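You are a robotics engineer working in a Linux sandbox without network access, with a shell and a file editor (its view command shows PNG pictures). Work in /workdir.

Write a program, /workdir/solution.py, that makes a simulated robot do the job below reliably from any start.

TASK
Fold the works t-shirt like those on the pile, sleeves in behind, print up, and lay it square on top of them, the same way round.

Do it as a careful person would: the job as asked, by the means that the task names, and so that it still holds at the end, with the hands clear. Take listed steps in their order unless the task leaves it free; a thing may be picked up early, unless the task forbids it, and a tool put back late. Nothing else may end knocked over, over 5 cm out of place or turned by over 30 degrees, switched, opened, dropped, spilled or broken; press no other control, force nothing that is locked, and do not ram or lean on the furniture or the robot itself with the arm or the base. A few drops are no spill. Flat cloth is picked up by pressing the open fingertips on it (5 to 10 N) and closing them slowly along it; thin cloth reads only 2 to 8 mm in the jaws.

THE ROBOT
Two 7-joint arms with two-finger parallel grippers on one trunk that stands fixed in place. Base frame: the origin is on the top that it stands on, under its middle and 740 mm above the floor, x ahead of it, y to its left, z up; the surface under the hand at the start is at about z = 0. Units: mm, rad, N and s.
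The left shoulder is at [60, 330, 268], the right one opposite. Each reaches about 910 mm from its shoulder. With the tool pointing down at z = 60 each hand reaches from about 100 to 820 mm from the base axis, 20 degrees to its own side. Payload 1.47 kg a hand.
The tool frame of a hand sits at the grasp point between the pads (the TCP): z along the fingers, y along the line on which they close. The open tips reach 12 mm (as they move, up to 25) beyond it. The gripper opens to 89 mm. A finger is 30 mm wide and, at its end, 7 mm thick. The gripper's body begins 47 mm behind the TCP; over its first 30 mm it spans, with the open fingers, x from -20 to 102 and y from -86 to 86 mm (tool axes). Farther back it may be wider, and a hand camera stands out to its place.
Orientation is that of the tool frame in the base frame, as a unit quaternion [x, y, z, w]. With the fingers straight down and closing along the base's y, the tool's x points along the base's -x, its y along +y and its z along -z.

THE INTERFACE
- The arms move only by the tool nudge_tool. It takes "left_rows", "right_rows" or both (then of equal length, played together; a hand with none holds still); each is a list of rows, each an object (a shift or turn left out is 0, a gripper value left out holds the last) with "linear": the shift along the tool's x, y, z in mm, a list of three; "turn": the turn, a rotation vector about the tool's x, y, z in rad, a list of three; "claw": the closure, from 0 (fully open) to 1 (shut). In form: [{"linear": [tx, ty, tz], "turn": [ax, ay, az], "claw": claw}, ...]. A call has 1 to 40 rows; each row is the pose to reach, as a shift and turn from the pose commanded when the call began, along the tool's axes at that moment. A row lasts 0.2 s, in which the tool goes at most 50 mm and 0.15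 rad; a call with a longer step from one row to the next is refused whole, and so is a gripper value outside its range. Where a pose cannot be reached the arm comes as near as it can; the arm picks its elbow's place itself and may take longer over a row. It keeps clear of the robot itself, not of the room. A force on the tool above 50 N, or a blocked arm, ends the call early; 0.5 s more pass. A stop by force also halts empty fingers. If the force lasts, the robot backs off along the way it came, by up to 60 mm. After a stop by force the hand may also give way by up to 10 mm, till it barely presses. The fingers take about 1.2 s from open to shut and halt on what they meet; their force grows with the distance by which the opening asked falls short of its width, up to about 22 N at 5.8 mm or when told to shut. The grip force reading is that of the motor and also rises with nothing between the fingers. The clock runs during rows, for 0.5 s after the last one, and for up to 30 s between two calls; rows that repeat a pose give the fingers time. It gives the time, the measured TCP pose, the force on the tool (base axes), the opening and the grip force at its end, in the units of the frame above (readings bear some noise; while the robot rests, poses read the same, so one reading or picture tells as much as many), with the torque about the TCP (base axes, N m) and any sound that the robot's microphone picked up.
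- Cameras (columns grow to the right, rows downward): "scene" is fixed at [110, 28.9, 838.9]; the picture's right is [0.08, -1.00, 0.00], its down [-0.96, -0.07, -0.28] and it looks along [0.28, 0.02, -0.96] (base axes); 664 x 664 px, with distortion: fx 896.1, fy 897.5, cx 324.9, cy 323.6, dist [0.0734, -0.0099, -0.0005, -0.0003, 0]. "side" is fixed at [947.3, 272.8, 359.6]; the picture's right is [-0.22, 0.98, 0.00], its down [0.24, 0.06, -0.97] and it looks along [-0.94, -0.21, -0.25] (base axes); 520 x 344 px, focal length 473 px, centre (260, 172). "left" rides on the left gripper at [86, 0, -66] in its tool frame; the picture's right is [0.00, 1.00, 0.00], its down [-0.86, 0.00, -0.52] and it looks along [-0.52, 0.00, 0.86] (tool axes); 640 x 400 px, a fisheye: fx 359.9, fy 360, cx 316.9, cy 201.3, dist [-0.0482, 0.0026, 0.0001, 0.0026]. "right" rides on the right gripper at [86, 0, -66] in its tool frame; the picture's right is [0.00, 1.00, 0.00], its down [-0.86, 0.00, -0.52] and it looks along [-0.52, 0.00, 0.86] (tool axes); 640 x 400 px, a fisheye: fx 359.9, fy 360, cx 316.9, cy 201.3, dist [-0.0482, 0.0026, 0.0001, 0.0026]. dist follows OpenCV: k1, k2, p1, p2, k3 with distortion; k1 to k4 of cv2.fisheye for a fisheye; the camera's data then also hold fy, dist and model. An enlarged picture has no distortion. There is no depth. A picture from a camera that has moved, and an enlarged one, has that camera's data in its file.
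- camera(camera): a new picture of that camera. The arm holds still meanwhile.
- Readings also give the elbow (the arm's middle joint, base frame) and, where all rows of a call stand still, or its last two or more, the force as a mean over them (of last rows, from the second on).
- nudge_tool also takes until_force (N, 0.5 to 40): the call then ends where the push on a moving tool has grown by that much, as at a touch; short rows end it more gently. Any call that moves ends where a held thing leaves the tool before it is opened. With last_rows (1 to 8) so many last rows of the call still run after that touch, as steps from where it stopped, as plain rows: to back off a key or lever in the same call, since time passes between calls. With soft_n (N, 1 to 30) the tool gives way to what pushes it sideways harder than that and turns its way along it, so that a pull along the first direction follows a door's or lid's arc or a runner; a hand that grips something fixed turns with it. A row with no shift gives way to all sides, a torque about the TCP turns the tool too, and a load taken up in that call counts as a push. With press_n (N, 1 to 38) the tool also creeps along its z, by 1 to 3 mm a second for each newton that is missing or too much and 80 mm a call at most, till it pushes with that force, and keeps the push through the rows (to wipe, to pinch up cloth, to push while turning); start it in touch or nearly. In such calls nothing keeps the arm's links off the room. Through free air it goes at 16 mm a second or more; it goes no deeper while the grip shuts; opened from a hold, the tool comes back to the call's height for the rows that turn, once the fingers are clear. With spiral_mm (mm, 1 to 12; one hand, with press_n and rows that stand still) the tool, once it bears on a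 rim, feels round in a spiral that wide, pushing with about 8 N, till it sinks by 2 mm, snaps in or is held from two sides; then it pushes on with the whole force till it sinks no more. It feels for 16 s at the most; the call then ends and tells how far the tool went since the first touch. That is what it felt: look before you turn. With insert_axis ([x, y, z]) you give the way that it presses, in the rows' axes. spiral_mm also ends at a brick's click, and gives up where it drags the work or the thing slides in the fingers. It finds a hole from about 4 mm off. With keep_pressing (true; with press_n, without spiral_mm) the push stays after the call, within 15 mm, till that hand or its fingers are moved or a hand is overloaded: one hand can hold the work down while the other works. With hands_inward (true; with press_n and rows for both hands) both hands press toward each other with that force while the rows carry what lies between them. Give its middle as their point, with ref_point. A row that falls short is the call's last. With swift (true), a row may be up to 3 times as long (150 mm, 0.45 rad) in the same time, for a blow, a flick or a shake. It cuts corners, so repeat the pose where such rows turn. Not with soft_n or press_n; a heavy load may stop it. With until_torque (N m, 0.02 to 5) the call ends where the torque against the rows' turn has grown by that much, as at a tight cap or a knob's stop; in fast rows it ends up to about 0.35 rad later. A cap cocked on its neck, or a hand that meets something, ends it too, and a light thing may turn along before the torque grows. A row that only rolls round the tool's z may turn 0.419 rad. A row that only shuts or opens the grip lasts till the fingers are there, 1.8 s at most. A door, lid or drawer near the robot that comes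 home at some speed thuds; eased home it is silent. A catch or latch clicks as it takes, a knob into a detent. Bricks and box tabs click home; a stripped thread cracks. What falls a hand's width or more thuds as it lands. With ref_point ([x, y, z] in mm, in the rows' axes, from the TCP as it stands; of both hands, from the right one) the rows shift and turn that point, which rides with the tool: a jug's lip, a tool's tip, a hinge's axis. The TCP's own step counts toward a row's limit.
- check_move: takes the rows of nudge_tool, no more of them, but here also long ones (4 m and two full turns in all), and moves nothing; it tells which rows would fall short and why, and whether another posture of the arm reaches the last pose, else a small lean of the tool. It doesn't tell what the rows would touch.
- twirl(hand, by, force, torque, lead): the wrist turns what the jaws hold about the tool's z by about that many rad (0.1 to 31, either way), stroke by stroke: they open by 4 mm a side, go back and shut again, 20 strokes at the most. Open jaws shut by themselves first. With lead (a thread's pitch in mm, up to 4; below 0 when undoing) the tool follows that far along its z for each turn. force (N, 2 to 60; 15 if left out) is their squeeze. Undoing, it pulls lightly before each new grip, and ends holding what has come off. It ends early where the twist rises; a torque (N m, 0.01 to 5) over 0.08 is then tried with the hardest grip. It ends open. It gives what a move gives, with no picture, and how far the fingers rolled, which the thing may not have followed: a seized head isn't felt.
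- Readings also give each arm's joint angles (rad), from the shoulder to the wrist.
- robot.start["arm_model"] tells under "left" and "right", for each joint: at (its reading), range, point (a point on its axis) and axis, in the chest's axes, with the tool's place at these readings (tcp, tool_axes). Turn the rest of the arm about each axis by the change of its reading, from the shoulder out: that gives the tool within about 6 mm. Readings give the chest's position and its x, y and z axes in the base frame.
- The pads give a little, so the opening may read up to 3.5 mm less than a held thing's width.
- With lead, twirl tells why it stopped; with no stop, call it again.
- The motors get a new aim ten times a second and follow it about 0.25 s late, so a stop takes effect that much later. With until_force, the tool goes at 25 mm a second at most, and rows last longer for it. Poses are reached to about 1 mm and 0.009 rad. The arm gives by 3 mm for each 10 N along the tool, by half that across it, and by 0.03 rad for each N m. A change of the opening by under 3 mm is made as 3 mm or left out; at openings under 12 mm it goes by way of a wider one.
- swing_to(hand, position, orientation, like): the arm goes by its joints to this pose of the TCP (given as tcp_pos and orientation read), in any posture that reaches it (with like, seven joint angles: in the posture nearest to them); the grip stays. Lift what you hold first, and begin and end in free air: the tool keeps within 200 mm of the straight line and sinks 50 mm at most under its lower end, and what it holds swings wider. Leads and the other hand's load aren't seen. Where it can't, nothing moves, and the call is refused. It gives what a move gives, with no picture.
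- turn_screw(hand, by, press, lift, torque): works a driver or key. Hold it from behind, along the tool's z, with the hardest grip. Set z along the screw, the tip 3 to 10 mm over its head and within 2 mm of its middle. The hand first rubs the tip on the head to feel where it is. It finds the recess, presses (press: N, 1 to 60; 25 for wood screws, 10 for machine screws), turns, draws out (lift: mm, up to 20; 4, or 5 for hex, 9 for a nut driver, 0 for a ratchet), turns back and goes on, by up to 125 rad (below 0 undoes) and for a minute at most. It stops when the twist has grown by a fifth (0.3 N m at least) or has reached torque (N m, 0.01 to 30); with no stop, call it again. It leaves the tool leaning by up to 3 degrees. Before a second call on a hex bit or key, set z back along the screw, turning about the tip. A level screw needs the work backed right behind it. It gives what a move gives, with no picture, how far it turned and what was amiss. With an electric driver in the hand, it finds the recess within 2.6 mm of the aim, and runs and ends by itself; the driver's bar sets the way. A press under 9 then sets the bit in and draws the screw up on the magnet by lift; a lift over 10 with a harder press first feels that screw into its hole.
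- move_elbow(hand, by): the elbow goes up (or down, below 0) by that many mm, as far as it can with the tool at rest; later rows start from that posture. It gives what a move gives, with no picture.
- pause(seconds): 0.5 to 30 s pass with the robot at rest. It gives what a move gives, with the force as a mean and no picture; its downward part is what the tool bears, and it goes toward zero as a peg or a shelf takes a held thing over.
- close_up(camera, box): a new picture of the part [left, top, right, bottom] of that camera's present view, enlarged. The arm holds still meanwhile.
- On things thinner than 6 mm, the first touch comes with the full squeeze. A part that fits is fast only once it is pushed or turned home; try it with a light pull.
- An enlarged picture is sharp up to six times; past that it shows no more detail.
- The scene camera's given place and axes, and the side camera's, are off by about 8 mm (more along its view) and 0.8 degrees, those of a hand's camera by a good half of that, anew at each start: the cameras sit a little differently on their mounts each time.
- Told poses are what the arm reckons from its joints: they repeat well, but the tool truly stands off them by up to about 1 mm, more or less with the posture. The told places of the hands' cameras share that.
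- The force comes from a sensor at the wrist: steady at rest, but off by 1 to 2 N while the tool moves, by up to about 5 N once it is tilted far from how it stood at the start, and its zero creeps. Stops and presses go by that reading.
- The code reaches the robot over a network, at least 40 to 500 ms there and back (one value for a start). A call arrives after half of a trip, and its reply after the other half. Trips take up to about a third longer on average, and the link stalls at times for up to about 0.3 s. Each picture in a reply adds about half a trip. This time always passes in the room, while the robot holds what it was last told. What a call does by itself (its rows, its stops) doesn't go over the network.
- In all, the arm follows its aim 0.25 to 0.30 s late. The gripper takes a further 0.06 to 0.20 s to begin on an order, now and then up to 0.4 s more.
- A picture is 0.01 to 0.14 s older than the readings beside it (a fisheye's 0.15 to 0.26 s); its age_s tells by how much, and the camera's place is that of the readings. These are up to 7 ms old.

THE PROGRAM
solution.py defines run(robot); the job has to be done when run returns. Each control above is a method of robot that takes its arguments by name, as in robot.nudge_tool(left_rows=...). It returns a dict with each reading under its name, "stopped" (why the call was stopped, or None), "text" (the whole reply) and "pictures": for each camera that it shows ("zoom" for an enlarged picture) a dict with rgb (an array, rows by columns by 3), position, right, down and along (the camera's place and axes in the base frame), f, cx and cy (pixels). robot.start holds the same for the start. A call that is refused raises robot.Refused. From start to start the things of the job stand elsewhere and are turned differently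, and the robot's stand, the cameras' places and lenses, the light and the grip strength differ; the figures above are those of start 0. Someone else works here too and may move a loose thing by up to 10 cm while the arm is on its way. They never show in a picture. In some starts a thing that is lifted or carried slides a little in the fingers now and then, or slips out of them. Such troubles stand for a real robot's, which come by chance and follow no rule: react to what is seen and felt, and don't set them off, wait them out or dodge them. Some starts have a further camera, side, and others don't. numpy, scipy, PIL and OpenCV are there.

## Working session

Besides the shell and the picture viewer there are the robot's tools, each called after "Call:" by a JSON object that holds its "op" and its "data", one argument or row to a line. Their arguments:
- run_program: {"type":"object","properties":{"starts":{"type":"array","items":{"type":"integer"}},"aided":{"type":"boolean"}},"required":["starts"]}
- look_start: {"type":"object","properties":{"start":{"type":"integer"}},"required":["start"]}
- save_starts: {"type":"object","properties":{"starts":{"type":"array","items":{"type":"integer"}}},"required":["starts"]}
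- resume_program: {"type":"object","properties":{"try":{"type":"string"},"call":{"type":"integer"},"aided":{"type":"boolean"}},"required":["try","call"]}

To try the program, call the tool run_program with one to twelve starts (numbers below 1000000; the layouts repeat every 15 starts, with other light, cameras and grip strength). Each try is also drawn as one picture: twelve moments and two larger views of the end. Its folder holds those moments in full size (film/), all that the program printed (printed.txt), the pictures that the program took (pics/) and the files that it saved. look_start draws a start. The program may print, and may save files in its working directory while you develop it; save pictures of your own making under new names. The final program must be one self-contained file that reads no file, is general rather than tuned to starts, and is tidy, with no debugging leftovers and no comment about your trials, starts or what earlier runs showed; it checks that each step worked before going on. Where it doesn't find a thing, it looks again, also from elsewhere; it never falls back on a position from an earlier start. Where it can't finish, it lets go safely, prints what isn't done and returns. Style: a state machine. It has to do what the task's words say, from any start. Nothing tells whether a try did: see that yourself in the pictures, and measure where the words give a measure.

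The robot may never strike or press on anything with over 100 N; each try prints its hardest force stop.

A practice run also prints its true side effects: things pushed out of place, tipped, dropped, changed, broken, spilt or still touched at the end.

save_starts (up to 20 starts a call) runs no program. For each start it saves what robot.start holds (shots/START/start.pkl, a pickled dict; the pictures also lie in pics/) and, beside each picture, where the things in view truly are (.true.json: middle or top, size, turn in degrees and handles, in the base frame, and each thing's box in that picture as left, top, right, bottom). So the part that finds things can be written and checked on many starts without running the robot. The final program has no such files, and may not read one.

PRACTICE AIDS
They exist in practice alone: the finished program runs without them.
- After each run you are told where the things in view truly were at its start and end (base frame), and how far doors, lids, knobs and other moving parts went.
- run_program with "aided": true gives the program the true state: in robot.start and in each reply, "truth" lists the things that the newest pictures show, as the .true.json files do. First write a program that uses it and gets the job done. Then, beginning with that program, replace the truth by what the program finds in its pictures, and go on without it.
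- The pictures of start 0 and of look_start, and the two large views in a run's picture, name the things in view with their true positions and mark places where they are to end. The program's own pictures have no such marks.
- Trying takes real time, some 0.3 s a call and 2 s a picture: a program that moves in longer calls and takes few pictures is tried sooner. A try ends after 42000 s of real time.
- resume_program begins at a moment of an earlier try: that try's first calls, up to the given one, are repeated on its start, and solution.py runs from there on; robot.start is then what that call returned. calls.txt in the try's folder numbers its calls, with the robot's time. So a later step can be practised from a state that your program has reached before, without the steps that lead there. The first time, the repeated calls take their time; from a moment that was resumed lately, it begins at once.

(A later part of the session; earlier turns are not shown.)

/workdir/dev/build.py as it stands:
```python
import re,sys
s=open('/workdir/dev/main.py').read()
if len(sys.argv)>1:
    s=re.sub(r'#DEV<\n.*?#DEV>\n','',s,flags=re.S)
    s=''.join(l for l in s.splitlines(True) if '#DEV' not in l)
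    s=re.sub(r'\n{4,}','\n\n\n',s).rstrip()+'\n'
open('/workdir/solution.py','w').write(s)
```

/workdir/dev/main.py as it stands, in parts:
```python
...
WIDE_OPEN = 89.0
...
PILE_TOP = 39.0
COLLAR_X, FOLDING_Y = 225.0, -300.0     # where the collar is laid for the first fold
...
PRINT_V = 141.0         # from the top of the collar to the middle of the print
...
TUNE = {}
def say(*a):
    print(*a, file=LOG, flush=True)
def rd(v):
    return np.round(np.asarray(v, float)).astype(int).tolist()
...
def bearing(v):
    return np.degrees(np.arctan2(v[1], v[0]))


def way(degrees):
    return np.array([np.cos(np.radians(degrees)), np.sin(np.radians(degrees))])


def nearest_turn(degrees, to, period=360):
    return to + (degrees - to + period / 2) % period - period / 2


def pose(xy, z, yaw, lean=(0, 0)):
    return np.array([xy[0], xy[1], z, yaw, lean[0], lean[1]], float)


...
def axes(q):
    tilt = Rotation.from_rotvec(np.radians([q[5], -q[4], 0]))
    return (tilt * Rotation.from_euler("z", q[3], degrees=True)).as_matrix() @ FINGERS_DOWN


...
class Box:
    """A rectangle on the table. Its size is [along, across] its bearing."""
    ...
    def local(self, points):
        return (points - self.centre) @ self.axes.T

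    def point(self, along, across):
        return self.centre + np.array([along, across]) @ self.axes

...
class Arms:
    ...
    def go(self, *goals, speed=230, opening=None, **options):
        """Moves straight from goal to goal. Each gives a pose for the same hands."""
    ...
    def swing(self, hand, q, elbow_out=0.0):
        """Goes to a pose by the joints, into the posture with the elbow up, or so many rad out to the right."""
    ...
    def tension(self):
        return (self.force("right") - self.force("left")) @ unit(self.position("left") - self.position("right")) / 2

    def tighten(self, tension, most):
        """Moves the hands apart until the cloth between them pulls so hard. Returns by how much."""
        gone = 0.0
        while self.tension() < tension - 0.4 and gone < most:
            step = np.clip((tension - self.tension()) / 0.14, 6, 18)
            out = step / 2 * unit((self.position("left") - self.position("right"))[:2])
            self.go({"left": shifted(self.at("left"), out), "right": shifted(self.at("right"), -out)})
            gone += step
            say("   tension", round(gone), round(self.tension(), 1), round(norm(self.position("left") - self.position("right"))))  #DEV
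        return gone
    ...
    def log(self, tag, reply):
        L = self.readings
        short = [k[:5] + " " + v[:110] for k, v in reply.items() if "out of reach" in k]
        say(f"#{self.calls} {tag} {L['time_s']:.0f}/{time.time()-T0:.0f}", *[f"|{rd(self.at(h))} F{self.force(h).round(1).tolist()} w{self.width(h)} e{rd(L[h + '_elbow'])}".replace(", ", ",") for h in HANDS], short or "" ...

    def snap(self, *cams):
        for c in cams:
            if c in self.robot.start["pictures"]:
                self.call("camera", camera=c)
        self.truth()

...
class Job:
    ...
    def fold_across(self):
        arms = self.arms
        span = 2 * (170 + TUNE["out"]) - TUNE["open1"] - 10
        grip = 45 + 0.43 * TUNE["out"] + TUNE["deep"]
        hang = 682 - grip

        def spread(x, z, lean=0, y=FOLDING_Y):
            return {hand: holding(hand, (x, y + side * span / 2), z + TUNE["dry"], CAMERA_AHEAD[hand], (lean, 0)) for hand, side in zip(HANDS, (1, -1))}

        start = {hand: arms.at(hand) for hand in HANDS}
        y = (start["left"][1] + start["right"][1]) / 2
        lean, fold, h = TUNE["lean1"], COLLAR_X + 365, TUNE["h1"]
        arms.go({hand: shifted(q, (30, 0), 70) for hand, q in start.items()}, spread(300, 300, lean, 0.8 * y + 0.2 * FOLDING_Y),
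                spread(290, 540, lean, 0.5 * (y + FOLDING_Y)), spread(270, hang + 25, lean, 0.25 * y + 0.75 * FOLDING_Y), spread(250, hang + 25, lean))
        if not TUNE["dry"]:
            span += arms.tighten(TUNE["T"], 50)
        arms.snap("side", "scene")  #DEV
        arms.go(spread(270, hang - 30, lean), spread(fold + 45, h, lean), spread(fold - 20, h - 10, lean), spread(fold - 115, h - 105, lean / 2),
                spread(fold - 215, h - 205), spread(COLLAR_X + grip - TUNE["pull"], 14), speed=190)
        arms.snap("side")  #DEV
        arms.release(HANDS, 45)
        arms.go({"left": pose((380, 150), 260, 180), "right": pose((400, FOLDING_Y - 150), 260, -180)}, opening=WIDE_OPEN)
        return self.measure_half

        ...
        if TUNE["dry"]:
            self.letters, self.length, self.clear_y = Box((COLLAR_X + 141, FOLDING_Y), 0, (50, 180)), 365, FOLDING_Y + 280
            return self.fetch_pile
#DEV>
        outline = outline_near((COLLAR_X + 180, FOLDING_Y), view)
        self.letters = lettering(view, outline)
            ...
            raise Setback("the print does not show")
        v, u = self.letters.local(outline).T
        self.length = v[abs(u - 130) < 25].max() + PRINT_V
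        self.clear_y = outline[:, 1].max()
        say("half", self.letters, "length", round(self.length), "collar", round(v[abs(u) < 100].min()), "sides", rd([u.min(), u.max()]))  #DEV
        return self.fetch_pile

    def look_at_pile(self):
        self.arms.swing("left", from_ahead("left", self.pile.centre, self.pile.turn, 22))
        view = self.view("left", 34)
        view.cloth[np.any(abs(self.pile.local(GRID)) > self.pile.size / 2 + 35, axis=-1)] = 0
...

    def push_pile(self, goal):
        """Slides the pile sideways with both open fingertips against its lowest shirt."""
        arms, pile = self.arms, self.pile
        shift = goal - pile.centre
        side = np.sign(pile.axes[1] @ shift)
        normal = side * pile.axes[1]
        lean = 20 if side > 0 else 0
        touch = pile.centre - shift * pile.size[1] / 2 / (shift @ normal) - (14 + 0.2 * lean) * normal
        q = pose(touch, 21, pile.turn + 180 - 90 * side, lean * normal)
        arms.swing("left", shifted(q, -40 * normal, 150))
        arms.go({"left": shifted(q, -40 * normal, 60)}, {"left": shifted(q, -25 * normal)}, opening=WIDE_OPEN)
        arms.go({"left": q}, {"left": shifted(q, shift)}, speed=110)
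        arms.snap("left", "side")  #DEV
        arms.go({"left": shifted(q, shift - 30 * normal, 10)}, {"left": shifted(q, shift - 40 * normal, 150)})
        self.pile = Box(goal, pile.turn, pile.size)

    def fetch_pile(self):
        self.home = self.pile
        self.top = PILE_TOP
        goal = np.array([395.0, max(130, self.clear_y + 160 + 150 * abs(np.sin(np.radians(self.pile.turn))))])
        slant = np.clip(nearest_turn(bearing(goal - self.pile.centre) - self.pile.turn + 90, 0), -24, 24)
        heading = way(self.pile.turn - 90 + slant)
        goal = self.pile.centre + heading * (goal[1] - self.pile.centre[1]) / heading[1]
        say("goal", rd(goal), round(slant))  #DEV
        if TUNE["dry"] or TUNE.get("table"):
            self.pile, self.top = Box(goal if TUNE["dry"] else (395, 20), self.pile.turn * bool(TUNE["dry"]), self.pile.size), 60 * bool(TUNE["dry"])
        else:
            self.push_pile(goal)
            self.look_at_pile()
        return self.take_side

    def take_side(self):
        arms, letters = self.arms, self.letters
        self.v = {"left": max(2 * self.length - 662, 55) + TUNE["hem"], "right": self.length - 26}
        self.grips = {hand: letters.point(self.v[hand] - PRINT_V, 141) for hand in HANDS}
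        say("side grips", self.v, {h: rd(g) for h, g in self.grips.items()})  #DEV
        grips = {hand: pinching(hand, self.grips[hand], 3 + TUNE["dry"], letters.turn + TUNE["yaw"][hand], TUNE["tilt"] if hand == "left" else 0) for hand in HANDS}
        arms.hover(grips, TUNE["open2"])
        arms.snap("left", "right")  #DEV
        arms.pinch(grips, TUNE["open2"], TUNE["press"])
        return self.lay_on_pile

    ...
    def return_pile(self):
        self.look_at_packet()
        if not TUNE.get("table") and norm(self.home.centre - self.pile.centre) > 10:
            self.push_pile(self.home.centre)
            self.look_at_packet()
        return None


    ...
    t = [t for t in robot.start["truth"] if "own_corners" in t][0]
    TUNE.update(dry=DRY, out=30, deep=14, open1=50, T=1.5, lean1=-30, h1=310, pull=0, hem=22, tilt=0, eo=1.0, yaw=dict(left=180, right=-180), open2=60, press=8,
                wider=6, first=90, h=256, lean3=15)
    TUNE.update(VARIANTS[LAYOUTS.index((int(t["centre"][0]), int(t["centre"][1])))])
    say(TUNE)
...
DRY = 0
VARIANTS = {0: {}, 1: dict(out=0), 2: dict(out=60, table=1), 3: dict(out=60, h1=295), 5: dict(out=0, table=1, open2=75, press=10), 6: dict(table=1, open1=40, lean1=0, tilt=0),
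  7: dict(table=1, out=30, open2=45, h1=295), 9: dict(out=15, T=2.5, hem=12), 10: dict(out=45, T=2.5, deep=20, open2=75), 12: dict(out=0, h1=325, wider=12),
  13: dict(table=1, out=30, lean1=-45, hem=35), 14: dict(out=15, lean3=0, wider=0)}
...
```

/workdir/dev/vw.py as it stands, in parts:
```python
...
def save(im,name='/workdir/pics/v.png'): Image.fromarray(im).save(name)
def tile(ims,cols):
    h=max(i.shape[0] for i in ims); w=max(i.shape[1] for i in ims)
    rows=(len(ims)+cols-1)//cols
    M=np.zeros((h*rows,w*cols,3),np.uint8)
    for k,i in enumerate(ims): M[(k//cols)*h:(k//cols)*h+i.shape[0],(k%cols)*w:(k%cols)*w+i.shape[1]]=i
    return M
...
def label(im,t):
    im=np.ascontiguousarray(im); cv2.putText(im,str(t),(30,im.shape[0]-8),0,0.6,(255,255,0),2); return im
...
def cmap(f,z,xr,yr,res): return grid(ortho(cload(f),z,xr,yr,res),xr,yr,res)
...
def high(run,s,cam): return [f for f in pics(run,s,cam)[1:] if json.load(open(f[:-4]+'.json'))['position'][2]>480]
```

```bash
cd /workdir/dev; python3 - <<'E'
s=open('main.py').read()
def rep(a,b):
    global s
    assert s.count(a)==1,(s.count(a),a)
    s=s.replace(a,b)
rep('span = 2 * (170 + TUNE["out"]) - TUNE["open1"] - 10','span = 2 * (170 + TUNE["out"]) - 25')
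rep('span += arms.tighten(TUNE["T"], 50)','span += arms.tighten(TUNE["T"], 75)')
rep('step = np.clip((tension - self.tension()) / 0.14, 6, 18)','step = np.clip((tension - self.tension()) / 0.15, 6, 16)')
rep('''        arms.go(spread(270, hang - 30, lean), spread(fold + 45, h, lean), spread(fold - 20, h - 10, lean), spread(fold - 115, h - 105, lean / 2),
                spread(fold - 215, h - 205), spread(COLLAR_X + grip - TUNE["pull"], 14), speed=190)
''','''        x, end, zf = COLLAR_X + grip - TUNE["pull"], TUNE["lean2"], TUNE["zf"]
        arms.go(spread(270, hang - 30, lean), spread(fold + 45, h, lean), spread(fold - 20, h - 10, lean), spread(fold - 125, h - 105, lean),
                spread(x + 75, 135, end), spread(x + 0.25 * zf, zf, end), speed=190)
        arms.snap("side", "right")  #DEV
        arms.go(spread(x + 0.25 * zf + TUNE["back"], 14, end), spread(x, 12, end), speed=100)
''')
a=s.index('        v, u = self.letters.local(outline).T'); b=s.index('        return self.fetch_pile\n\n    def look_at_pile')
s=s[:a]+'''        v, u = self.letters.local(outline).T
        fold = (abs(u) < 141) & (v > 100)
        skew, length = np.polyfit(u[fold], v[fold] + PRINT_V, 1)
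        self.letters = Box(self.letters.centre, self.letters.turn - np.degrees(np.arctan(skew)) / 2, self.letters.size)
        v, u = self.letters.local(outline).T
        self.length, self.corner = length, v[abs(u - 141) < 15].max() + PRINT_V
        self.clear_y = outline[:, 1].max()
        say("half", self.letters, "skew", round(np.degrees(skew), 1), "length", rd([self.length, self.corner]), "collar", round(v[abs(u) < 100].min()), "sides", rd([u.min(), u.max()]))  #DEV
'''+s[b:]
rep('self.letters, self.length, self.clear_y = Box((COLLAR_X + 141, FOLDING_Y), 0, (50, 180)), 365, FOLDING_Y + 280','self.letters, self.length, self.corner, self.clear_y = Box((COLLAR_X + 141, FOLDING_Y), 0, (50, 180)), 365, 360, FOLDING_Y + 250')
rep('"right": self.length - 26}','"right": self.corner - 26}')
a=s.index('    def push_pile('); b=s.index('        say("goal"')
s=s[:a]+'''    def push_pile(self, goal):
        """Slides the pile sideways into a box, with both open fingertips against its lowest shirt."""
        arms, pile = self.arms, self.pile
        shift, turn = goal.centre - pile.centre, goal.turn - pile.turn
        along, across = Box((0, 0), pile.turn + turn / 2, (0, 0)).local(shift)
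        side = np.sign(across)
        lean = TUNE["plean"] if side > 0 else 0
        touch = np.array([-along / abs(across), -side]) * pile.size[1] / 2

        def beside(share, gap=0, z=0):
            box = Box(pile.centre + share * shift, pile.turn + share * turn, pile.size)
            return pose(box.point(touch[0], touch[1] - side * (gap + 15 + 0.2 * lean)), TUNE["pz"] + 0.24 * lean + z, box.turn + 180 - 90 * side, lean * side * box.axes[1])

        arms.swing("left", beside(0, 40, 150))
        arms.go({"left": beside(0, 40, 60)}, {"left": beside(0, 25)}, opening=WIDE_OPEN)
        arms.go(*[{"left": beside(share)} for share in (0, 0.5, 1)], speed=110)
        arms.snap("left", "side")  #DEV
        arms.go({"left": beside(1, 30, 10)}, {"left": beside(1, 40, 150)})
        self.pile = goal

    def fetch_pile(self):
        self.home = pile = self.pile
        self.top = PILE_TOP
        turn = pile.turn + np.clip(TUNE["pturn"] - pile.turn, -18, 18)
        y = max(130, self.clear_y + 160 + 150 * abs(np.sin(np.radians(turn))))
        sideways = (pile.turn + turn) / 2 - 90
        slant = np.clip(nearest_turn(bearing([395, y] - pile.centre) - sideways, 0), -20, 20)
        heading = way(sideways + slant)
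        goal = pile.centre + heading * (y - pile.centre[1]) / heading[1]
'''+s[b:]
rep('say("goal", rd(goal), round(slant))','say("goal", rd(goal), round(turn), round(slant))')
rep('self.pile.turn * bool(TUNE["dry"]), self.pile.size)','turn * bool(TUNE["dry"]), self.pile.size)')
rep('self.push_pile(goal)','self.push_pile(Box(goal, turn, pile.size))')
rep('self.push_pile(self.home.centre)','self.push_pile(self.home)')
a=s.index('    TUNE.update(dry=DRY'); b=s.index('    TUNE.update(VARIANTS')
s=s[:a]+'''    TUNE.update(dry=DRY, out=-10, deep=8, open1=50, T=3, lean1=-30, lean2=-22, zf=60, back=25, h1=310, pull=0, hem=22, tilt=0, eo=1.0, yaw=dict(left=180, right=-180), open2=60, press=8,
                wider=6, first=90, h=256, lean3=15, plean=12, pz=14.5, pturn=-6)
'''+s[b:]
a=s.index('VARIANTS = {'); b=s.index('#DEV>',a)
s=s[:a]+'''VARIANTS = {0: {}, 1: dict(back=0, plean=0), 2: dict(back=45, zf=70), 3: dict(out=-25, plean=0), 5: dict(out=-25, back=0, plean=20), 6: dict(out=10, deep=2),
  7: dict(out=10, back=45, zf=75), 8: dict(lean2=0, plean=0), 9: dict(deep=0, open1=40), 10: dict(out=30, back=50, zf=85, deep=4), 13: dict(T=4.5, pull=10), 14: dict(out=-25, deep=14, back=40, T=2)}
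'''+s[b:]
open('main.py','w').write(s)
E
sed -i 's/^DRY = 0/DRY = 62/' main.py; python3 build.py; OMP_NUM_THREADS=1 python3 fake3.py 0 1 2 3 5 6 7 8 9 10 13 14 | grep -v survey; sed -i 's/^DRY = 62/DRY = 0/' main.py; python3 build.py; cat fake2.py | head -60
```

```text
== 0 ['goal [395, 130] -6 6']
  take_side#21 {arms: 7}
  take_side#22 {arms: 14}
  lay_on_pile#25 {arms: 18}
== 1 ['goal [395, 130] -6 15']
  take_side#21 {arms: 7}
  take_side#22 {arms: 14}
  lay_on_pile#25 {arms: 18}
== 2 ['goal [395, 130] -6 8']
  take_side#21 {arms: 7}
  take_side#22 {arms: 14}
  lay_on_pile#25 {arms: 18}
== 3 ['goal [395, 130] -6 6']
  take_side#21 {arms: 7}
  take_side#22 {arms: 14}
  lay_on_pile#25 {arms: 18}
== 5 ['goal [395, 130] -6 7']
  take_side#21 {arms: 7}
  take_side#22 {arms: 14}
  lay_on_pile#25 {arms: 18}
== 6 ['goal [395, 130] -6 6']
  take_side#21 {arms: 7}
  take_side#22 {arms: 14}
  lay_on_pile#25 {arms: 18}
== 7 ['goal [395, 130] -1 -11']
  take_side#21 {arms: 7}
  take_side#22 {arms: 14}
  lay_on_pile#25 {arms: 18}
  lay_on_pile#28 {lelbow: -97}
== 8 ['goal [395, 130] -6 15']
  fold_across#14 {relbow: -106}
  fold_across#15 {relbow: -105}
  fold_across#16 {relbow: -141}
  fold_across#17 {relbow: -126}
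  take_side#21 {arms: 7}
  take_side#22 {arms: 14}
  lay_on_pile#25 {arms: 18}
== 9 ['goal [395, 130] -6 10']
  take_side#21 {arms: 7}
  take_side#22 {arms: 14}
  lay_on_pile#25 {arms: 18}
== 10 ['goal [395, 130] -6 14']
  take_side#21 {arms: 7}
  take_side#22 {arms: 14}
  lay_on_pile#25 {arms: 18}
== 13 ['goal [395, 130] -6 14']
  take_side#21 {arms: 7}
  take_side#22 {arms: 14}
  lay_on_pile#25 {arms: 18}
== 14 ['goal [395, 130] 2 -10']
  take_side#21 {arms: 7}
  take_side#22 {arms: 14}
  lay_on_pile#25 {arms: 18}
"""Kinematic stand-in with drawn pictures: python3 fake2.py START"""
import sys, runpy, numpy as np, cv2, glob, json
from fake import Fake, PILES
from scipy.spatial.transform import Rotation as Rot
import vw
G=runpy.run_path('/workdir/solution.py')
class Fake2(Fake):
    def __init__(s,n):
        super().__init__(n); s.n=n; s.pc=np.array(PILES[n][:2],float); s.opened=0; s.shut=False
        s.start['pictures']={k:v for k,v in s.start['pictures'].items() if k in('left','right')}
        s.real={'left':[0,0,0,vw.load(vw.pics(11,n,'left')[3] if vw.pics(11,n,'left') else vw.pics(16,n,'left')[2])]}
        v=vw.ortho(s.real['left'][3],6,(-100,800),(-900,1100),2.0).copy(); b=v.astype(float); m=((b[...,2]-b[...,0])/(b[...,2]+b[...,0]+20)>.1).astype(np.uint8)
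        c=max(cv2.findContours(m,cv2.RETR_EXTERNAL,cv2.CHAIN_APPROX_NONE)[0],key=cv2.contourArea); s.shirt=c
    def nudge_tool(s,**k):
        p0=np.array(s.cur['left_tcp_pos']); r=super().nudge_tool(**k)
        if abs(s.cur['left_tcp_pos'][2]-21)<.1 and len(k.get('left_rows',[]))>8 and abs(p0[2]-21)<.1: d=np.array(s.cur['left_tcp_pos'])[:2]-p0[:2]; s.pc=s.pc+d*(1-25/np.linalg.norm(d))
        if 'press_n' in k: s.opened+=1; s.y=s.cur['left_tcp_pos'][1]
        if s.opened==1 and s.cur['left_grip_width']<10: s.y=s.cur['left_tcp_pos'][1]
        d=np.array(s.cur['left_tcp_pos'])-s.cur['right_tcp_pos']; L=np.linalg.norm(d)
        T=max(0,(L-(345 if s.opened==1 else 236))*.4); s.cur['left_wrist_force']=list(-T*d/L); s.cur['right_wrist_force']=list(T*d/L)
        for h in ('left','right'):
            if k.get(h+'_rows'):
                R=Rot.from_quat(s.cur[h+'_orientation']).as_matrix(); z=R[:,2]; w=np.array(s.cur[h+'_tcp_pos'])-247*z-G['SHOULDER'][h]; w=w-76*G['unit'](w-(w@z)*z)
                if np.linalg.norm(w)>640: print('far',h,np.round(s.cur[h+'_tcp_pos']),np.linalg.norm(w).round())
        return dict(s.cur)
    def camera(s,camera):
        im=np.zeros((450,1000,3),np.uint8); im[:]=(200,175,150)
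        def rect(c,t,L,W,col):
            a=G['way'](t); l=G['way'](t+90); p=np.array([c+i*L/2*a+j*W/2*l for i,j in((1,1),(1,-1),(-1,-1),(-1,1))])
            cv2.fillPoly(im,[np.int32(([800,1100]-p)[:,::-1]/2)],col)
        P=PILES[s.n]; pc=s.pc; rect(pc,P[2]-90,355,280,(60,100,150)); rect(pc,P[2]-90,50,180,(230,230,230))
        if s.opened==0: cv2.fillPoly(im,[s.shirt],(60,100,150))
        if s.opened==1: rect(np.array([407,-300]),0,365,520,(60,100,150)); rect(np.array([366,-300]),0,50,180,(230,230,230))
        R=Rot.from_quat(s.cur[camera+'_orientation']).as_matrix(); p=np.array(s.cur[camera+'_tcp_pos'])
        pic=dict(position=p+R@[86,0,-66],right=R@[0,1,0],down=R@[-.856,0,-.517],along=R@[-.517,0,.856],f=360,fy=360,cx=320,cy=200,dist=[0,0,0,0],model='fisheye')
        u,v=np.meshgrid((np.arange(640)-320)/360,(np.arange(400)-200)/360); t=np.hypot(u,v)+1e-9
        d=np.dstack([u*np.sin(t)/t,v*np.sin(t)/t,np.cos(t)])@G['camera_frame'](pic).T
        X=pic['position']+d*(-pic['position'][2]/np.minimum(d[...,2:],-1e-3))
        pic['rgb']=cv2.remap(im,((1100-X[...,1])/2).astype(np.float32),((800-X[...,0])/2).astype(np.float32),cv2.INTER_LINEAR)
        return dict(s.cur,pictures={camera:pic})
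if __name__=='__main__':
    for n in sys.argv[1:]:
        print('=====',n); runpy.run_path('/workdir/solution.py')['run'](Fake2(int(n))); print(*[l[:200] for l in open('log.txt') if l.split()[0] in('goal','pile','SETBACK')], open('log.txt').readlines()[-1][:50].strip())
```

```bash
cd /workdir/dev; grep -A14 "== take_sh" /tmp/f8/log.txt | cut -c1-170; grep -A16 "== take_sh" /tmp/f0/log.txt | cut -c1-170 | tail -9;  sed -i 's/^DRY = 0/DRY = 62/' main.py; python3 build.py; OMP_NUM_THREADS=1 python3 fake3.py 4 11 12 | grep -v survey; sed -i 's/^DRY = 62/DRY = 0/' main.py; python3 build.py
```

```text
== take_shoulders
grips [212, 411] 2 [170, 237] [180, -42]
#13 swing 0/3 |[280,237,210,182,-22,-1] F[0.0,0.0,0.0] w88.8 e[-21,354,553] |[380,-220,430,-180,14,0] F[0.0,0.0,0.0] w88.8 e[-53,-381,539]   
#14 swing 0/3 |[280,237,210,182,-22,-1] F[0.0,0.0,0.0] w88.8 e[-21,354,553] |[280,-100,210,-178,-18,-1] F[0.0,0.0,0.0] w88.8 e[34,-350,564]   
#15 nudge 1/3 |[182,237,190,182,-31,6] F[0.6,-17.3,-0.0] w50.0 e[-62,369,537] |[192,-42,189,-178,-18,-1] F[-0.6,17.3,0.0] w50.0 e[20,-357,562]   
#16 nudge 2/3 |[182,237,135,182,-28,3] F[0.6,-17.3,-0.0] w50.0 e[-59,368,538] |[192,-42,134,-178,-18,-1] F[-0.6,17.3,0.0] w50.0 e[40,-337,565]   
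   truth [[635,-146,10],[588,281,2],[207,389,7],[215,-140,40]] [200,91,2] 56 [[193,-162,15],[635,-146,10],[588,281,2],[207,389,7]]
   tpile [361, 620, 29] 73.0
   tpile [350, 623, 9] 71.0
   tpile [361, 620, 30] 73
#19 nudge 4/3 |[182,237,97,182,-22,-1] F[0.6,-17.3,-0.0] w50.0 e[-73,374,531] |[192,-42,96,-178,-18,-1] F[-0.6,17.3,0.0] w50.0 e[58,-318,565]   
#20 nudge 5/3 |[182,237,97,182,-22,-1] F[0.6,-17.3,-0.0] w4.5 e[-73,374,531] |[192,-42,96,-178,-18,-1] F[-0.6,17.3,0.0] w4.5 e[58,-318,565]   
== fold_across
#21 nudge 10/4 |[252,-133,733,180,-6,-56] F[-1.0,-26.9,0.5] w4.5 e[82,297,563] |[241,-436,739,-180,22,-30] F[1.0,26.9,-0.5] w4.5 e[8,-348,561]   
   truth [[635,-146,10],[588,281,2],[207,389,7],[215,-140,40]] [200,91,2] 56 [[193,-162,15],[635,-146,10],[588,281,2],[207,389,7]]
#19 nudge 4/4 |[166,287,97,181,-34,-1] F[0.2,-17.2,-0.0] w50.0 e[-43,342,547] |[170,8,97,-179,-22,0] F[-0.2,17.2,0.0] w50.0 e[81,-288,562]   
#20 nudge 5/4 |[166,287,97,181,-34,-1] F[0.2,-17.2,-0.0] w4.5 e[-43,342,547] |[170,8,97,-179,-22,0] F[-0.2,17.2,0.0] w4.5 e[81,-288,562]   
== fold_across
#21 nudge 11/4 |[252,-133,733,180,-6,-56] F[-1.0,-26.9,0.5] w4.5 e[81,296,563] |[241,-436,739,-180,22,-30] F[1.0,26.9,-0.5] w4.5 e[6,-344,560]   
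   truth [[611,-99,10],[572,330,2],[193,444,7],[191,-84,40]] [181,147,2] 56 [[169,-106,15],[611,-99,10],[572,330,2],[193,444,7]]
   tpile [397, 670, 30] 82
#22 nudge 17/5 |[298,-153,144,180,-22,0] F[0.0,-23.6,-0.0] w4.5 e[190,201,503] |[298,-448,144,-180,-22,0] F[-0.0,23.6,0.0] w4.5 e[14,-370,559]   
   truth [[611,-99,10],[572,330,2],[193,444,7],[191,-84,40]] [181,147,2] 56 [[169,-106,15],[611,-99,10],[572,330,2],[193,444,7]]
   tpile [397, 670, 30] 82multiprocessing.pool.RemoteTraceback: 
"""
Traceback (most recent call last):
  File "/workdir/dev/fake3.py", line 64, in one
    os.makedirs(f'/tmp/f{n}',exist_ok=True); os.chdir(f'/tmp/f{n}'); f=Fake3(int(n)); o=io.StringIO()
                                                                       ~~~~~^^^^^^^^
  File "/workdir/dev/fake3.py", line 22, in __init__
    super().__init__(n); s.q={h:np.array(s.start[h+'_joint angles']) for h in('left','right')}; s.k=0; s.out=[]
    ~~~~~~~~~~~~~~~~^^^
  File "/workdir/dev/fake2.py", line 11, in __init__
    s.real={'left':[0,0,0,vw.load(vw.pics(11,n,'left')[3] if vw.pics(11,n,'left') else vw.pics(16,n,'left')[2])]}
                                                                                       ~~~~~~~~~~~~~~~~~~~~^^^
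IndexError: list index out of range
"""

The above exception was the direct cause of the following exception:

Traceback (most recent call last):
  File "/workdir/dev/fake3.py", line 68, in <module>
    with Pool(6) as p: print(*p.map(one,sys.argv[1:] or [0,1,2,3,5,6,7,12,13,14]),sep='\n')
                              ~~~~~^^^^^^^^^^^^^^^^^^^^^^^^^^^^^^^^^^^^^^^^^^^^^^
IndexError: list index out of range
```

```bash
cd /workdir/dev; grep -A22 "== fold_ac" /tmp/f8/log.txt | grep '^#' | cut -c1-170; for s in 0 1 2 3 5 6 7 9 10 12 13 14; do grep -A30 "== fold_ac" ../runs/018_start$s/log.txt | grep '^#' | head -1 | cut -c1-170; done; grep -B3 -A3 "elbow" fake.py | head -30
```

```text
#21 nudge 10/4 |[252,-133,733,180,-6,-56] F[-1.0,-26.9,0.5] w4.5 e[82,297,563] |[241,-436,739,-180,22,-30] F[1.0,26.9,-0.5] w4.5 e[8,-348,561]   
#22 nudge 17/4 |[289,-153,146,180,0,0] F[0.1,-23.8,-0.0] w4.5 e[132,214,532] |[289,-448,146,-180,-2,1] F[-0.1,23.8,0.0] w4.5 e[-106,-389,508]   
#24 nudge 19/4 |[274,-152,98,180,0,0] F[-0.0,-23.6,-0.0] w4.5 e[138,200,524] |[274,-448,98,-180,0,0] F[0.0,23.6,0.0] w4.5 e[-105,-379,511]   
#25 nudge 20/4 |[274,-152,168,180,0,0] F[-0.0,-23.6,-0.0] w45.0 e[122,223,539] |[274,-448,168,-180,0,0] F[0.0,23.6,0.0] w45.0 e[-141,-380,482]   
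#26 nudge 22/4 |[380,150,260,180,0,0] F[4.9,-145.7,-0.0] w89.0 e[18,368,560] |[400,-450,260,-180,0,0] F[-4.9,145.7,0.0] w89.0 e[-21,-392,548]   
#27 swing 22/4 |[380,150,260,180,0,0] F[4.9,-145.7,-0.0] w89.0 e[18,368,560] |[405,-300,430,-180,14,-1] F[-4.9,145.7,0.0] w89.0 e[-59,-346,541]   
#21 nudge 34/666 |[256,-115,650,180,-13,-39] F[2.2,-0.2,0.8] w3.9 e[99,288,560] |[249,-461,657,-180,-4,-19] F[-0.3,0.3,-1.7] w5.1 e[48,-335,565]   
#22 nudge 40/917 |[254,-144,661,180,-12,-44] F[0.4,-0.2,-0.2] w6.0 e[99,283,559] |[252,-430,670,-179,3,-18] F[-0.7,0.3,-0.8] w4.8 e[39,-336,565]   
#22 nudge 39/833 |[254,-89,638,180,-14,-33] F[0.0,-0.1,-0.7] w3.6 e[107,285,559] |[254,-494,642,-180,-10,-17] F[0.0,-0.3,-0.4] w6.1 e[69,-341,565]   
#21 nudge 39/685 |[257,-85,638,180,-15,-33] F[0.5,0.0,-0.9] w3.3 e[105,286,559] |[255,-494,642,-180,-10,-17] F[0.1,-0.3,-1.5] w4.3 e[73,-339,565]   
#22 nudge 42/949 |[256,-140,664,180,-12,-45] F[0.4,-0.4,-1.2] w4.3 e[99,285,560] |[248,-434,669,-180,3,-18] F[0.0,0.4,-1.0] w6.8 e[34,-332,565]   
#22 nudge 44/655 |[244,-116,651,180,12,-30] F[-0.4,-0.1,-1.0] w3.1 e[71,287,562] |[247,-472,657,-180,8,-7] F[-0.7,-0.3,-1.2] w4.4 e[20,-353,562]   
#21 nudge 41/791 |[256,-118,648,180,-13,-39] F[-0.5,0.0,-0.6] w3.5 e[101,284,559] |[252,-463,655,-180,-4,-18] F[-0.1,-0.5,-0.9] w5.1 e[52,-340,565]   
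#22 nudge 42/802 |[255,-128,656,180,-12,-41] F[-0.5,0.0,-1.6] w3.8 e[100,285,560] |[252,-449,661,-180,-1,-18] F[-0.1,0.7,-1.3] w5.1 e[43,-333,565]   
#23 nudge 40/609 |[254,-102,639,180,-14,-35] F[-0.5,-0.5,-1.5] w3.7 e[103,288,560] |[254,-479,643,-180,-10,-16] F[-0.1,0.2,-0.4] w5.6 e[70,-335,565]   
#21 nudge 43/904 |[256,-142,662,180,-12,-44] F[-0.2,-0.1,-0.4] w4.7 e[98,284,560] |[249,-433,670,-180,3,-18] F[0.1,0.4,-1.0] w4.3 e[36,-330,565]   
#21 nudge 45/688 |[261,-114,649,180,-27,-41] F[0.3,0.8,0.3] w3.7 e[125,280,554] |[253,-463,654,-180,-13,-22] F[-0.1,0.6,-0.9] w4.8 e[79,-330,565]   
#22 nudge 45/679 |[254,-128,657,180,-13,-41] F[-0.4,-0.4,-0.5] w4.0 e[100,284,559] |[248,-450,662,-180,0,-18] F[0.3,-0.1,-0.8] w3.6 e[40,-335,565]   
```

```bash
cd /workdir/dev; sed -i 's/8: dict(lean2=0, plean=0)/8: dict(lean2=-30, plean=0, back=12)/' main.py; python3 build.py; grep -n "^DRY" ../solution.py
```

```text
680:DRY = 0
```

Call:
{"op": "run_program", "data": {
  "starts": [15,16,17,18,20,21,22,23,24,25,28,29],
  "aided": true
}}

```text
start 15: the program ran to its end; ended at 35 s after 29 calls; force stops 0; side effects: wt shirt is still touched; picture: runs/019_start15/film.png
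truly, at the start (base frame, mm): blue works t-shirt middle [329.0, 128.0, 12.0], its own corners (two of the hem, then the upper outer ends) [[611.0, -99.0, 10.0], [572.0, 330.0, 2.0], [193.0, 444.0, 7.0], [191.0, -84.0, 40.0]], the middle of its top edge [181.0, 147.0, 2.0], 56% lying open
truly, at the end (base frame, mm): blue works t-shirt middle [328.0, 128.0, 12.0], its own corners (two of the hem, then the upper outer ends) [[611.0, -99.0, 10.0], [572.0, 330.0, 2.0], [193.0, 444.0, 7.0], [191.0, -86.0, 41.0]], the middle of its top edge [181.0, 148.0, 2.0], 56% lying open
Not done: a move ended early (out of reach)

start 16: the program ran to its end; ended at 135 s after 79 calls; force stops 0; side effects: none; picture: runs/019_start16/film.png
truly, at the start (base frame, mm): blue works t-shirt middle [327.0, 36.0, 12.0], its own corners (two of the hem, then the upper outer ends) [[621.0, -176.0, 10.0], [561.0, 250.0, 2.0], [176.0, 345.0, 7.0], [201.0, -183.0, 40.0]], the middle of its top edge [179.0, 47.0, 2.0], 56% lying open; folded works t-shirt middle [350.0, 607.0, 29.0], turned 75.0 degrees
truly, at the end (base frame, mm): blue works t-shirt middle [389.0, 609.0, 53.0], its own corners (two of the hem, then the upper outer ends) [[288.0, 608.0, 50.0], [298.0, 684.0, 55.0], [308.0, 632.0, 64.0], [360.0, 675.0, 40.0]], the middle of its top edge [214.0, 638.0, 41.0], 28% lying open; folded works t-shirt middle [365.0, 610.0, 29.0], turned 76.0 degrees; folded works t-shirt middle [352.0, 611.0, 9.0], turned 74.0 degrees; yellow hex key middle [330.0, -830.0, 45.0], turned 90.0 degrees

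start 17: the program ran to its end; ended at 140 s after 77 calls; force stops 0; side effects: none; picture: runs/019_start17/film.png
truly, at the start (base frame, mm): blue works t-shirt middle [319.0, 43.0, 12.0], its own corners (two of the hem, then the upper outer ends) [[592.0, -194.0, 10.0], [571.0, 235.0, 2.0], [196.0, 365.0, 7.0], [173.0, -164.0, 40.0]], the middle of its top edge [172.0, 68.0, 2.0], 56% lying open
truly, at the end (base frame, mm): blue works t-shirt middle [327.0, 625.0, 55.0], its own corners (two of the hem, then the upper outer ends) [[233.0, 658.0, 47.0], [207.0, 678.0, 51.0], [298.0, 732.0, 48.0], [233.0, 632.0, 40.0]], the middle of its top edge [201.0, 579.0, 53.0], 25% lying open; folded works t-shirt middle [311.0, 613.0, 29.0], turned 101.0 degrees; folded works t-shirt middle [296.0, 607.0, 9.0], turned 99.0 degrees; yellow hex key middle [330.0, -830.0, 45.0], turned 90.0 degrees

start 18: the program ran to its end; ended at 117 s after 76 calls; force stops 0; side effects: none; picture: runs/019_start18/film.png
truly, at the start (base frame, mm): blue works t-shirt middle [308.0, -146.0, 12.0], its own corners (two of the hem, then the upper outer ends) [[613.0, -341.0, 10.0], [528.0, 81.0, 2.0], [139.0, 154.0, 7.0], [194.0, -372.0, 40.0]], the middle of its top edge [159.0, -143.0, 2.0], 56% lying open; folded works t-shirt middle [366.0, 401.0, 29.0], turned 98.0 degrees; folded works t-shirt middle [349.0, 399.0, 9.0], turned 95.0 degrees
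truly, at the end (base frame, mm): blue works t-shirt middle [383.0, 414.0, 52.0], its own corners (two of the hem, then the upper outer ends) [[292.0, 383.0, 45.0], [274.0, 439.0, 56.0], [306.0, 360.0, 50.0], [324.0, 459.0, 40.0]], the middle of its top edge [212.0, 380.0, 41.0], 28% lying open; folded works t-shirt middle [361.0, 406.0, 29.0], turned 98.0 degrees; folded works t-shirt middle [346.0, 395.0, 9.0], turned 96.0 degrees

start 20: the program ran to its end; ended at 138 s after 78 calls; force stops 0; side effects: none; picture: runs/019_start20/film.png
truly, at the start (base frame, mm): blue works t-shirt middle [345.0, 77.0, 12.0], its own corners (two of the hem, then the upper outer ends) [[637.0, -137.0, 10.0], [580.0, 289.0, 2.0], [197.0, 388.0, 7.0], [216.0, -137.0, 40.0]], the middle of its top edge [197.0, 90.0, 2.0], 57% lying open; folded works t-shirt middle [360.0, 627.0, 29.0], turned 88.0 degrees; folded works t-shirt middle [343.0, 638.0, 9.0], turned 85.0 degrees
truly, at the end (base frame, mm): blue works t-shirt middle [391.0, 642.0, 55.0], its own corners (two of the hem, then the upper outer ends) [[281.0, 648.0, 55.0], [291.0, 747.0, 41.0], [415.0, 753.0, 43.0], [338.0, 673.0, 42.0]], the middle of its top edge [226.0, 628.0, 44.0], 28% lying open; folded works t-shirt middle [371.0, 624.0, 29.0], turned 87.0 degrees; folded works t-shirt middle [358.0, 600.0, 9.0], turned 86.0 degrees; yellow hex key middle [330.0, -830.0, 45.0], turned 90.0 degrees

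start 21: the program ran to its end; ended at 117 s after 80 calls; force stops 0; side effects: none; picture: runs/019_start21/film.png
truly, at the start (base frame, mm): blue works t-shirt middle [343.0, 70.0, 12.0], its own corners (two of the hem, then the upper outer ends) [[642.0, -133.0, 10.0], [570.0, 291.0, 2.0], [183.0, 375.0, 7.0], [222.0, -152.0, 41.0]], the middle of its top edge [194.0, 78.0, 2.0], 57% lying open; folded works t-shirt middle [389.0, 631.0, 29.0], turned 84.0 degrees; folded works t-shirt middle [373.0, 646.0, 9.0], turned 82.0 degrees
truly, at the end (base frame, mm): blue works t-shirt middle [407.0, 638.0, 52.0], its own corners (two of the hem, then the upper outer ends) [[299.0, 647.0, 53.0], [305.0, 709.0, 45.0], [349.0, 590.0, 49.0], [349.0, 696.0, 40.0]], the middle of its top edge [237.0, 647.0, 41.0], 27% lying open; folded works t-shirt middle [390.0, 635.0, 29.0], turned 86.0 degrees; yellow hex key middle [330.0, -830.0, 45.0], turned 90.0 degrees

start 22: the program ran to its end; ended at 136 s after 79 calls; force stops 0; side effects: none; picture: runs/019_start22/film.png
truly, at the start (base frame, mm): blue works t-shirt middle [320.0, -158.0, 12.0], its own corners (two of the hem, then the upper outer ends) [[641.0, -325.0, 10.0], [519.0, 88.0, 2.0], [125.0, 126.0, 7.0], [226.0, -393.0, 41.0]], the middle of its top edge [171.0, -168.0, 2.0], 56% lying open; folded works t-shirt middle [406.0, 429.0, 29.0], turned 107.0 degrees
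truly, at the end (base frame, mm): blue works t-shirt middle [406.0, 438.0, 53.0], its own corners (two of the hem, then the upper outer ends) [[294.0, 381.0, 41.0], [260.0, 467.0, 45.0], [336.0, 376.0, 49.0], [355.0, 446.0, 40.0]], the middle of its top edge [280.0, 389.0, 46.0], 26% lying open; folded works t-shirt middle [394.0, 431.0, 29.0], turned 109.0 degrees; folded works t-shirt middle [380.0, 432.0, 9.0], turned 107.0 degrees

start 23: the program ran to its end; ended at 128 s after 78 calls; force stops 0; side effects: none; picture: runs/019_start23/film.png
truly, at the start (base frame, mm): blue works t-shirt middle [348.0, 75.0, 12.0], its own corners (two of the hem, then the upper outer ends) [[635.0, -146.0, 10.0], [588.0, 281.0, 2.0], [207.0, 389.0, 7.0], [215.0, -140.0, 40.0]], the middle of its top edge [200.0, 91.0, 2.0], 57% lying open; folded works t-shirt middle [361.0, 620.0, 29.0], turned 73.0 degrees
truly, at the end (base frame, mm): blue works t-shirt middle [391.0, 624.0, 53.0], its own corners (two of the hem, then the upper outer ends) [[247.0, 635.0, 41.0], [270.0, 660.0, 41.0], [412.0, 668.0, 61.0], [361.0, 684.0, 40.0]], the middle of its top edge [233.0, 659.0, 43.0], 27% lying open; folded works t-shirt middle [373.0, 621.0, 29.0], turned 75.0 degrees; folded works t-shirt middle [359.0, 620.0, 9.0], turned 73.0 degrees; yellow hex key middle [330.0, -830.0, 45.0], turned 90.0 degrees

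start 24: the program ran to its end; ended at 126 s after 79 calls; force stops 0; side effects: none; picture: runs/019_start24/film.png
truly, at the start (base frame, mm): blue works t-shirt middle [325.0, -90.0, 12.0], its own corners (two of the hem, then the upper outer ends) [[606.0, -318.0, 10.0], [570.0, 110.0, 2.0], [192.0, 228.0, 7.0], [186.0, -301.0, 40.0]], the middle of its top edge [178.0, -70.0, 2.0], 56% lying open
truly, at the end (base frame, mm): blue works t-shirt middle [358.0, 473.0, 53.0], its own corners (two of the hem, then the upper outer ends) [[227.0, 484.0, 47.0], [261.0, 555.0, 46.0], [329.0, 447.0, 59.0], [301.0, 476.0, 40.0]], the middle of its top edge [197.0, 451.0, 43.0], 26% lying open; folded works t-shirt middle [342.0, 466.0, 29.0], turned 93.0 degrees; folded works t-shirt middle [326.0, 466.0, 9.0], turned 91.0 degrees

start 25: the program ran to its end; ended at 151 s after 79 calls; force stops 0; side effects: none; picture: runs/019_start25/film.png
truly, at the start (base frame, mm): blue works t-shirt middle [342.0, -59.0, 12.0], its own corners (two of the hem, then the upper outer ends) [[631.0, -277.0, 10.0], [581.0, 150.0, 2.0], [199.0, 254.0, 8.0], [211.0, -277.0, 41.0]], the middle of its top edge [196.0, -43.0, 2.0], 57% lying open; folded works t-shirt middle [358.0, 479.0, 29.0], turned 79.0 degrees; folded works t-shirt middle [344.0, 488.0, 9.0], turned 76.0 degrees
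truly, at the end (base frame, mm): blue works t-shirt middle [388.0, 481.0, 52.0], its own corners (two of the hem, then the upper outer ends) [[304.0, 522.0, 46.0], [277.0, 582.0, 45.0], [318.0, 440.0, 49.0], [315.0, 534.0, 40.0]], the middle of its top edge [225.0, 508.0, 41.0], 27% lying open; folded works t-shirt middle [363.0, 481.0, 29.0], turned 81.0 degrees; folded works t-shirt middle [349.0, 490.0, 9.0], turned 79.0 degrees

start 28: the program ran to its end; ended at 126 s after 79 calls; force stops 0; side effects: none; picture: runs/019_start28/film.png
truly, at the start (base frame, mm): blue works t-shirt middle [317.0, 69.0, 12.0], its own corners (two of the hem, then the upper outer ends) [[583.0, -176.0, 10.0], [574.0, 253.0, 2.0], [204.0, 394.0, 7.0], [165.0, -133.0, 40.0]], the middle of its top edge [171.0, 98.0, 2.0], 57% lying open; folded works t-shirt middle [328.0, 576.0, 29.0], turned 85.0 degrees
truly, at the end (base frame, mm): blue works t-shirt middle [357.0, 586.0, 52.0], its own corners (two of the hem, then the upper outer ends) [[235.0, 559.0, 49.0], [245.0, 627.0, 53.0], [309.0, 557.0, 45.0], [295.0, 651.0, 40.0]], the middle of its top edge [195.0, 592.0, 41.0], 28% lying open; folded works t-shirt middle [337.0, 578.0, 29.0], turned 87.0 degrees; folded works t-shirt middle [321.0, 588.0, 9.0], turned 85.0 degrees; yellow hex key middle [330.0, -830.0, 45.0], turned 90.0 degrees

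start 29: the program ran to its end; ended at 120 s after 80 calls; force stops 0; side effects: none; picture: runs/019_start29/film.png
truly, at the start (base frame, mm): blue works t-shirt middle [332.0, 46.0, 12.0], its own corners (two of the hem, then the upper outer ends) [[632.0, -156.0, 10.0], [558.0, 267.0, 2.0], [171.0, 351.0, 7.0], [212.0, -177.0, 40.0]], the middle of its top edge [183.0, 53.0, 2.0], 56% lying open
truly, at the end (base frame, mm): blue works t-shirt middle [417.0, 650.0, 53.0], its own corners (two of the hem, then the upper outer ends) [[450.0, 742.0, 41.0], [452.0, 581.0, 47.0], [315.0, 572.0, 53.0], [327.0, 682.0, 40.0]], the middle of its top edge [234.0, 583.0, 41.0], 29% lying open; folded works t-shirt middle [362.0, 635.0, 29.0], turned 112.0 degrees; folded works t-shirt middle [349.0, 640.0, 9.0], turned 110.0 degrees; yellow hex key middle [330.0, -830.0, 45.0], turned 90.0 degrees
```

```bash
cd /workdir/dev; cat > /tmp/a.py <<'E'
from vw import *
S=[16,17,18,20,21,22,23,24,25,28,29]
ims=[label(cmap(high(19,s,'right')[-1],10,(170,650),(-600,0),1.5),s) for s in S]
save(tile(ims,4))
for s in S:
    L=open(f'/workdir/runs/019_start{s}/log.txt').read().split('\n')
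    print(s,[l.split()[1:] for l in L if 'tension' in l][-2:],[l for l in L if l.startswith('half')][0][5:])
E
./py /tmp/a.py; tail -22 ../runs/019_start15/log.txt | cut -c1-330 | grep -v truth | head -14
```

```text
16 [['55', '2.5', '354'], ['61', '3.5', '358']] Box([356, -309] -0.9 [33, 180]) skew -0.9 length [370, 368] collar -126 sides [-219, 254]
17 [['31', '1.8', '335'], ['39', '3.1', '342']] Box([348, -305] 1.3 [35, 158]) skew 2.2 length [348, 349] collar -112 sides [-238, 245]
18 [['32', '1.6', '305'], ['41', '2.6', '313']] Box([353, -303] -0.7 [33, 174]) skew -0.8 length [371, 369] collar -115 sides [-228, 229]
20 [['47', '2.6', '326'], ['53', '3.1', '332']] Box([359, -302] 2.1 [34, 174]) skew 0.2 length [352, 345] collar -131 sides [-240, 219]
21 [['55', '2.3', '397'], ['61', '3.1', '403']] Box([359, -308] 2.2 [33, 176]) skew -1.6 length [359, 355] collar -128 sides [-264, 278]
22 [['65', '2.6', '408'], ['71', '3.3', '414']] Box([355, -306] 1.6 [19, 174]) skew -3.8 length [342, 334] collar -119 sides [-249, 266]
23 [['46', '1.8', '353'], ['54', '2.7', '362']] Box([366, -310] -1.1 [35, 179]) skew 0.6 length [346, 345] collar -131 sides [-229, 250]
24 [['64', '1.1', '365'], ['77', '1.9', '378']] Box([356, -310] 0.3 [32, 179]) skew -3.1 length [339, 331] collar -129 sides [-252, 255]
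25 [['57', '2.0', '435'], ['63', '2.9', '441']] Box([351, -305] -2.5 [27, 189]) skew -0.6 length [353, 349] collar -117 sides [-279, 273]
28 [['61', '3.8', '361'], ['67', '4.6', '367']] Box([345, -312] -0.5 [34, 180]) skew 2.3 length [363, 362] collar -121 sides [-225, 256]
29 [['45', '1.4', '316'], ['51', '1.8', '322']] Box([353, -315] -1.2 [32, 178]) skew -2.6 length [348, 342] collar -115 sides [-218, 254]
#7 swing 10/31 |[380,333,450,0,-22,0] F[0.1,0.0,0.0] w88.7 e[81,355,564] |[380,-220,430,-180,14,0] F[0.2,0.2,0.1] w88.7 e[-54,-379,539]   
#9 swing 15/41 |[380,333,430,180,8,0] F[0.2,0.0,0.0] w88.7 e[-59,330,541] |[380,-220,430,-180,14,0] F[0.2,0.2,0.0] w88.7 e[-53,-379,539]   
#11 swing 17/49 |[404,672,430,171,22,-3] F[0.2,-0.2,0.1] w88.7 e[63,353,565] |[380,-220,430,-180,14,0] F[0.2,0.2,0.0] w88.7 e[-53,-379,539]   
pile Box([402, 675] -7.0 [354, 285]) errors {'left': [-1, -1, -10, 2, 1, 0], 'right': [2, 1, 5, -2, 3, -5]}
== take_shoulders
grips [200, 453] 1 [150, 280] [154, 2]
#13 swing 21/60 |[280,281,210,181,-33,0] F[0.1,0.1,0.0] w88.7 e[20,328,563] |[380,-220,430,-180,14,0] F[0.1,0.2,0.1] w88.7 e[-54,-379,539]   
#14 swing 22/65 |[280,281,210,181,-33,-1] F[0.0,0.0,0.0] w88.7 e[20,328,563] |[280,-100,210,-179,-22,0] F[-0.4,0.1,-0.3] w88.7 e[31,-322,564]   
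#15 nudge 24/71 |[166,280,130,181,-35,0] F[0.1,0.1,-0.1] w50.0 e[-60,336,540] |[167,2,128,-179,-22,0] F[-0.3,0.0,-0.1] w50.0 e[51,-302,564]   
#16 nudge 26/77 |[164,281,102,181,-34,0] F[0.1,0.1,-0.2] w50.0 e[-45,335,547] |[166,2,73,-179,-22,-1] F[-0.6,0.0,-0.1] w50.0 e[91,-280,560] ["left  row 2 (row 2: the arm would meet the robot's body; short by 29.0 mm and 0.017 rad)"]  
#19 nudge 28/86 |[164,281,102,181,-34,0] F[0.2,0.2,-0.1] w50.0 e[-45,335,547] |[167,2,64,-179,-22,0] F[-0.4,-0.1,0.0] w50.0 e[99,-276,558] ["left  row 1 (row 1: the arm would meet the robot's body; short by 17.0 mm and 0.0 rad)"]  
#20 nudge 28/101 |[164,281,102,181,-34,0] F[0.1,0.2,-0.1] w50.0 e[-45,335,547] |[167,2,54,-179,-22,0] F[-0.4,0.0,-0.1] w50.0 e[107,-271,556] ["left  row 1 (row 1: the arm would meet the robot's body; short by 25.0 mm and 0.0 rad)"]  
#21 nudge 29/138 |[164,281,102,181,-34,0] F[0.1,0.2,-0.1] w50.0 e[-45,335,547] |[166,2,45,-179,-22,0] F[-0.4,0.0,0.1] w50.0 e[114,-267,554] ["left  row 1 (row 1: the arm would meet the robot's body; short by 33.0 mm and 0.017 rad)"]  
#22 nudge 30/179 |[164,281,102,181,-34,0] F[0.1,0.1,-0.2] w50.0 e[-45,335,547] |[167,2,40,-179,-22,0] F[-0.5,0.1,0.2] w50.0 e[119,-264,552] ["left  row 1 (row 1: the arm would meet the robot's body; short by 33.0 mm and 0.017 rad)"]  
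```

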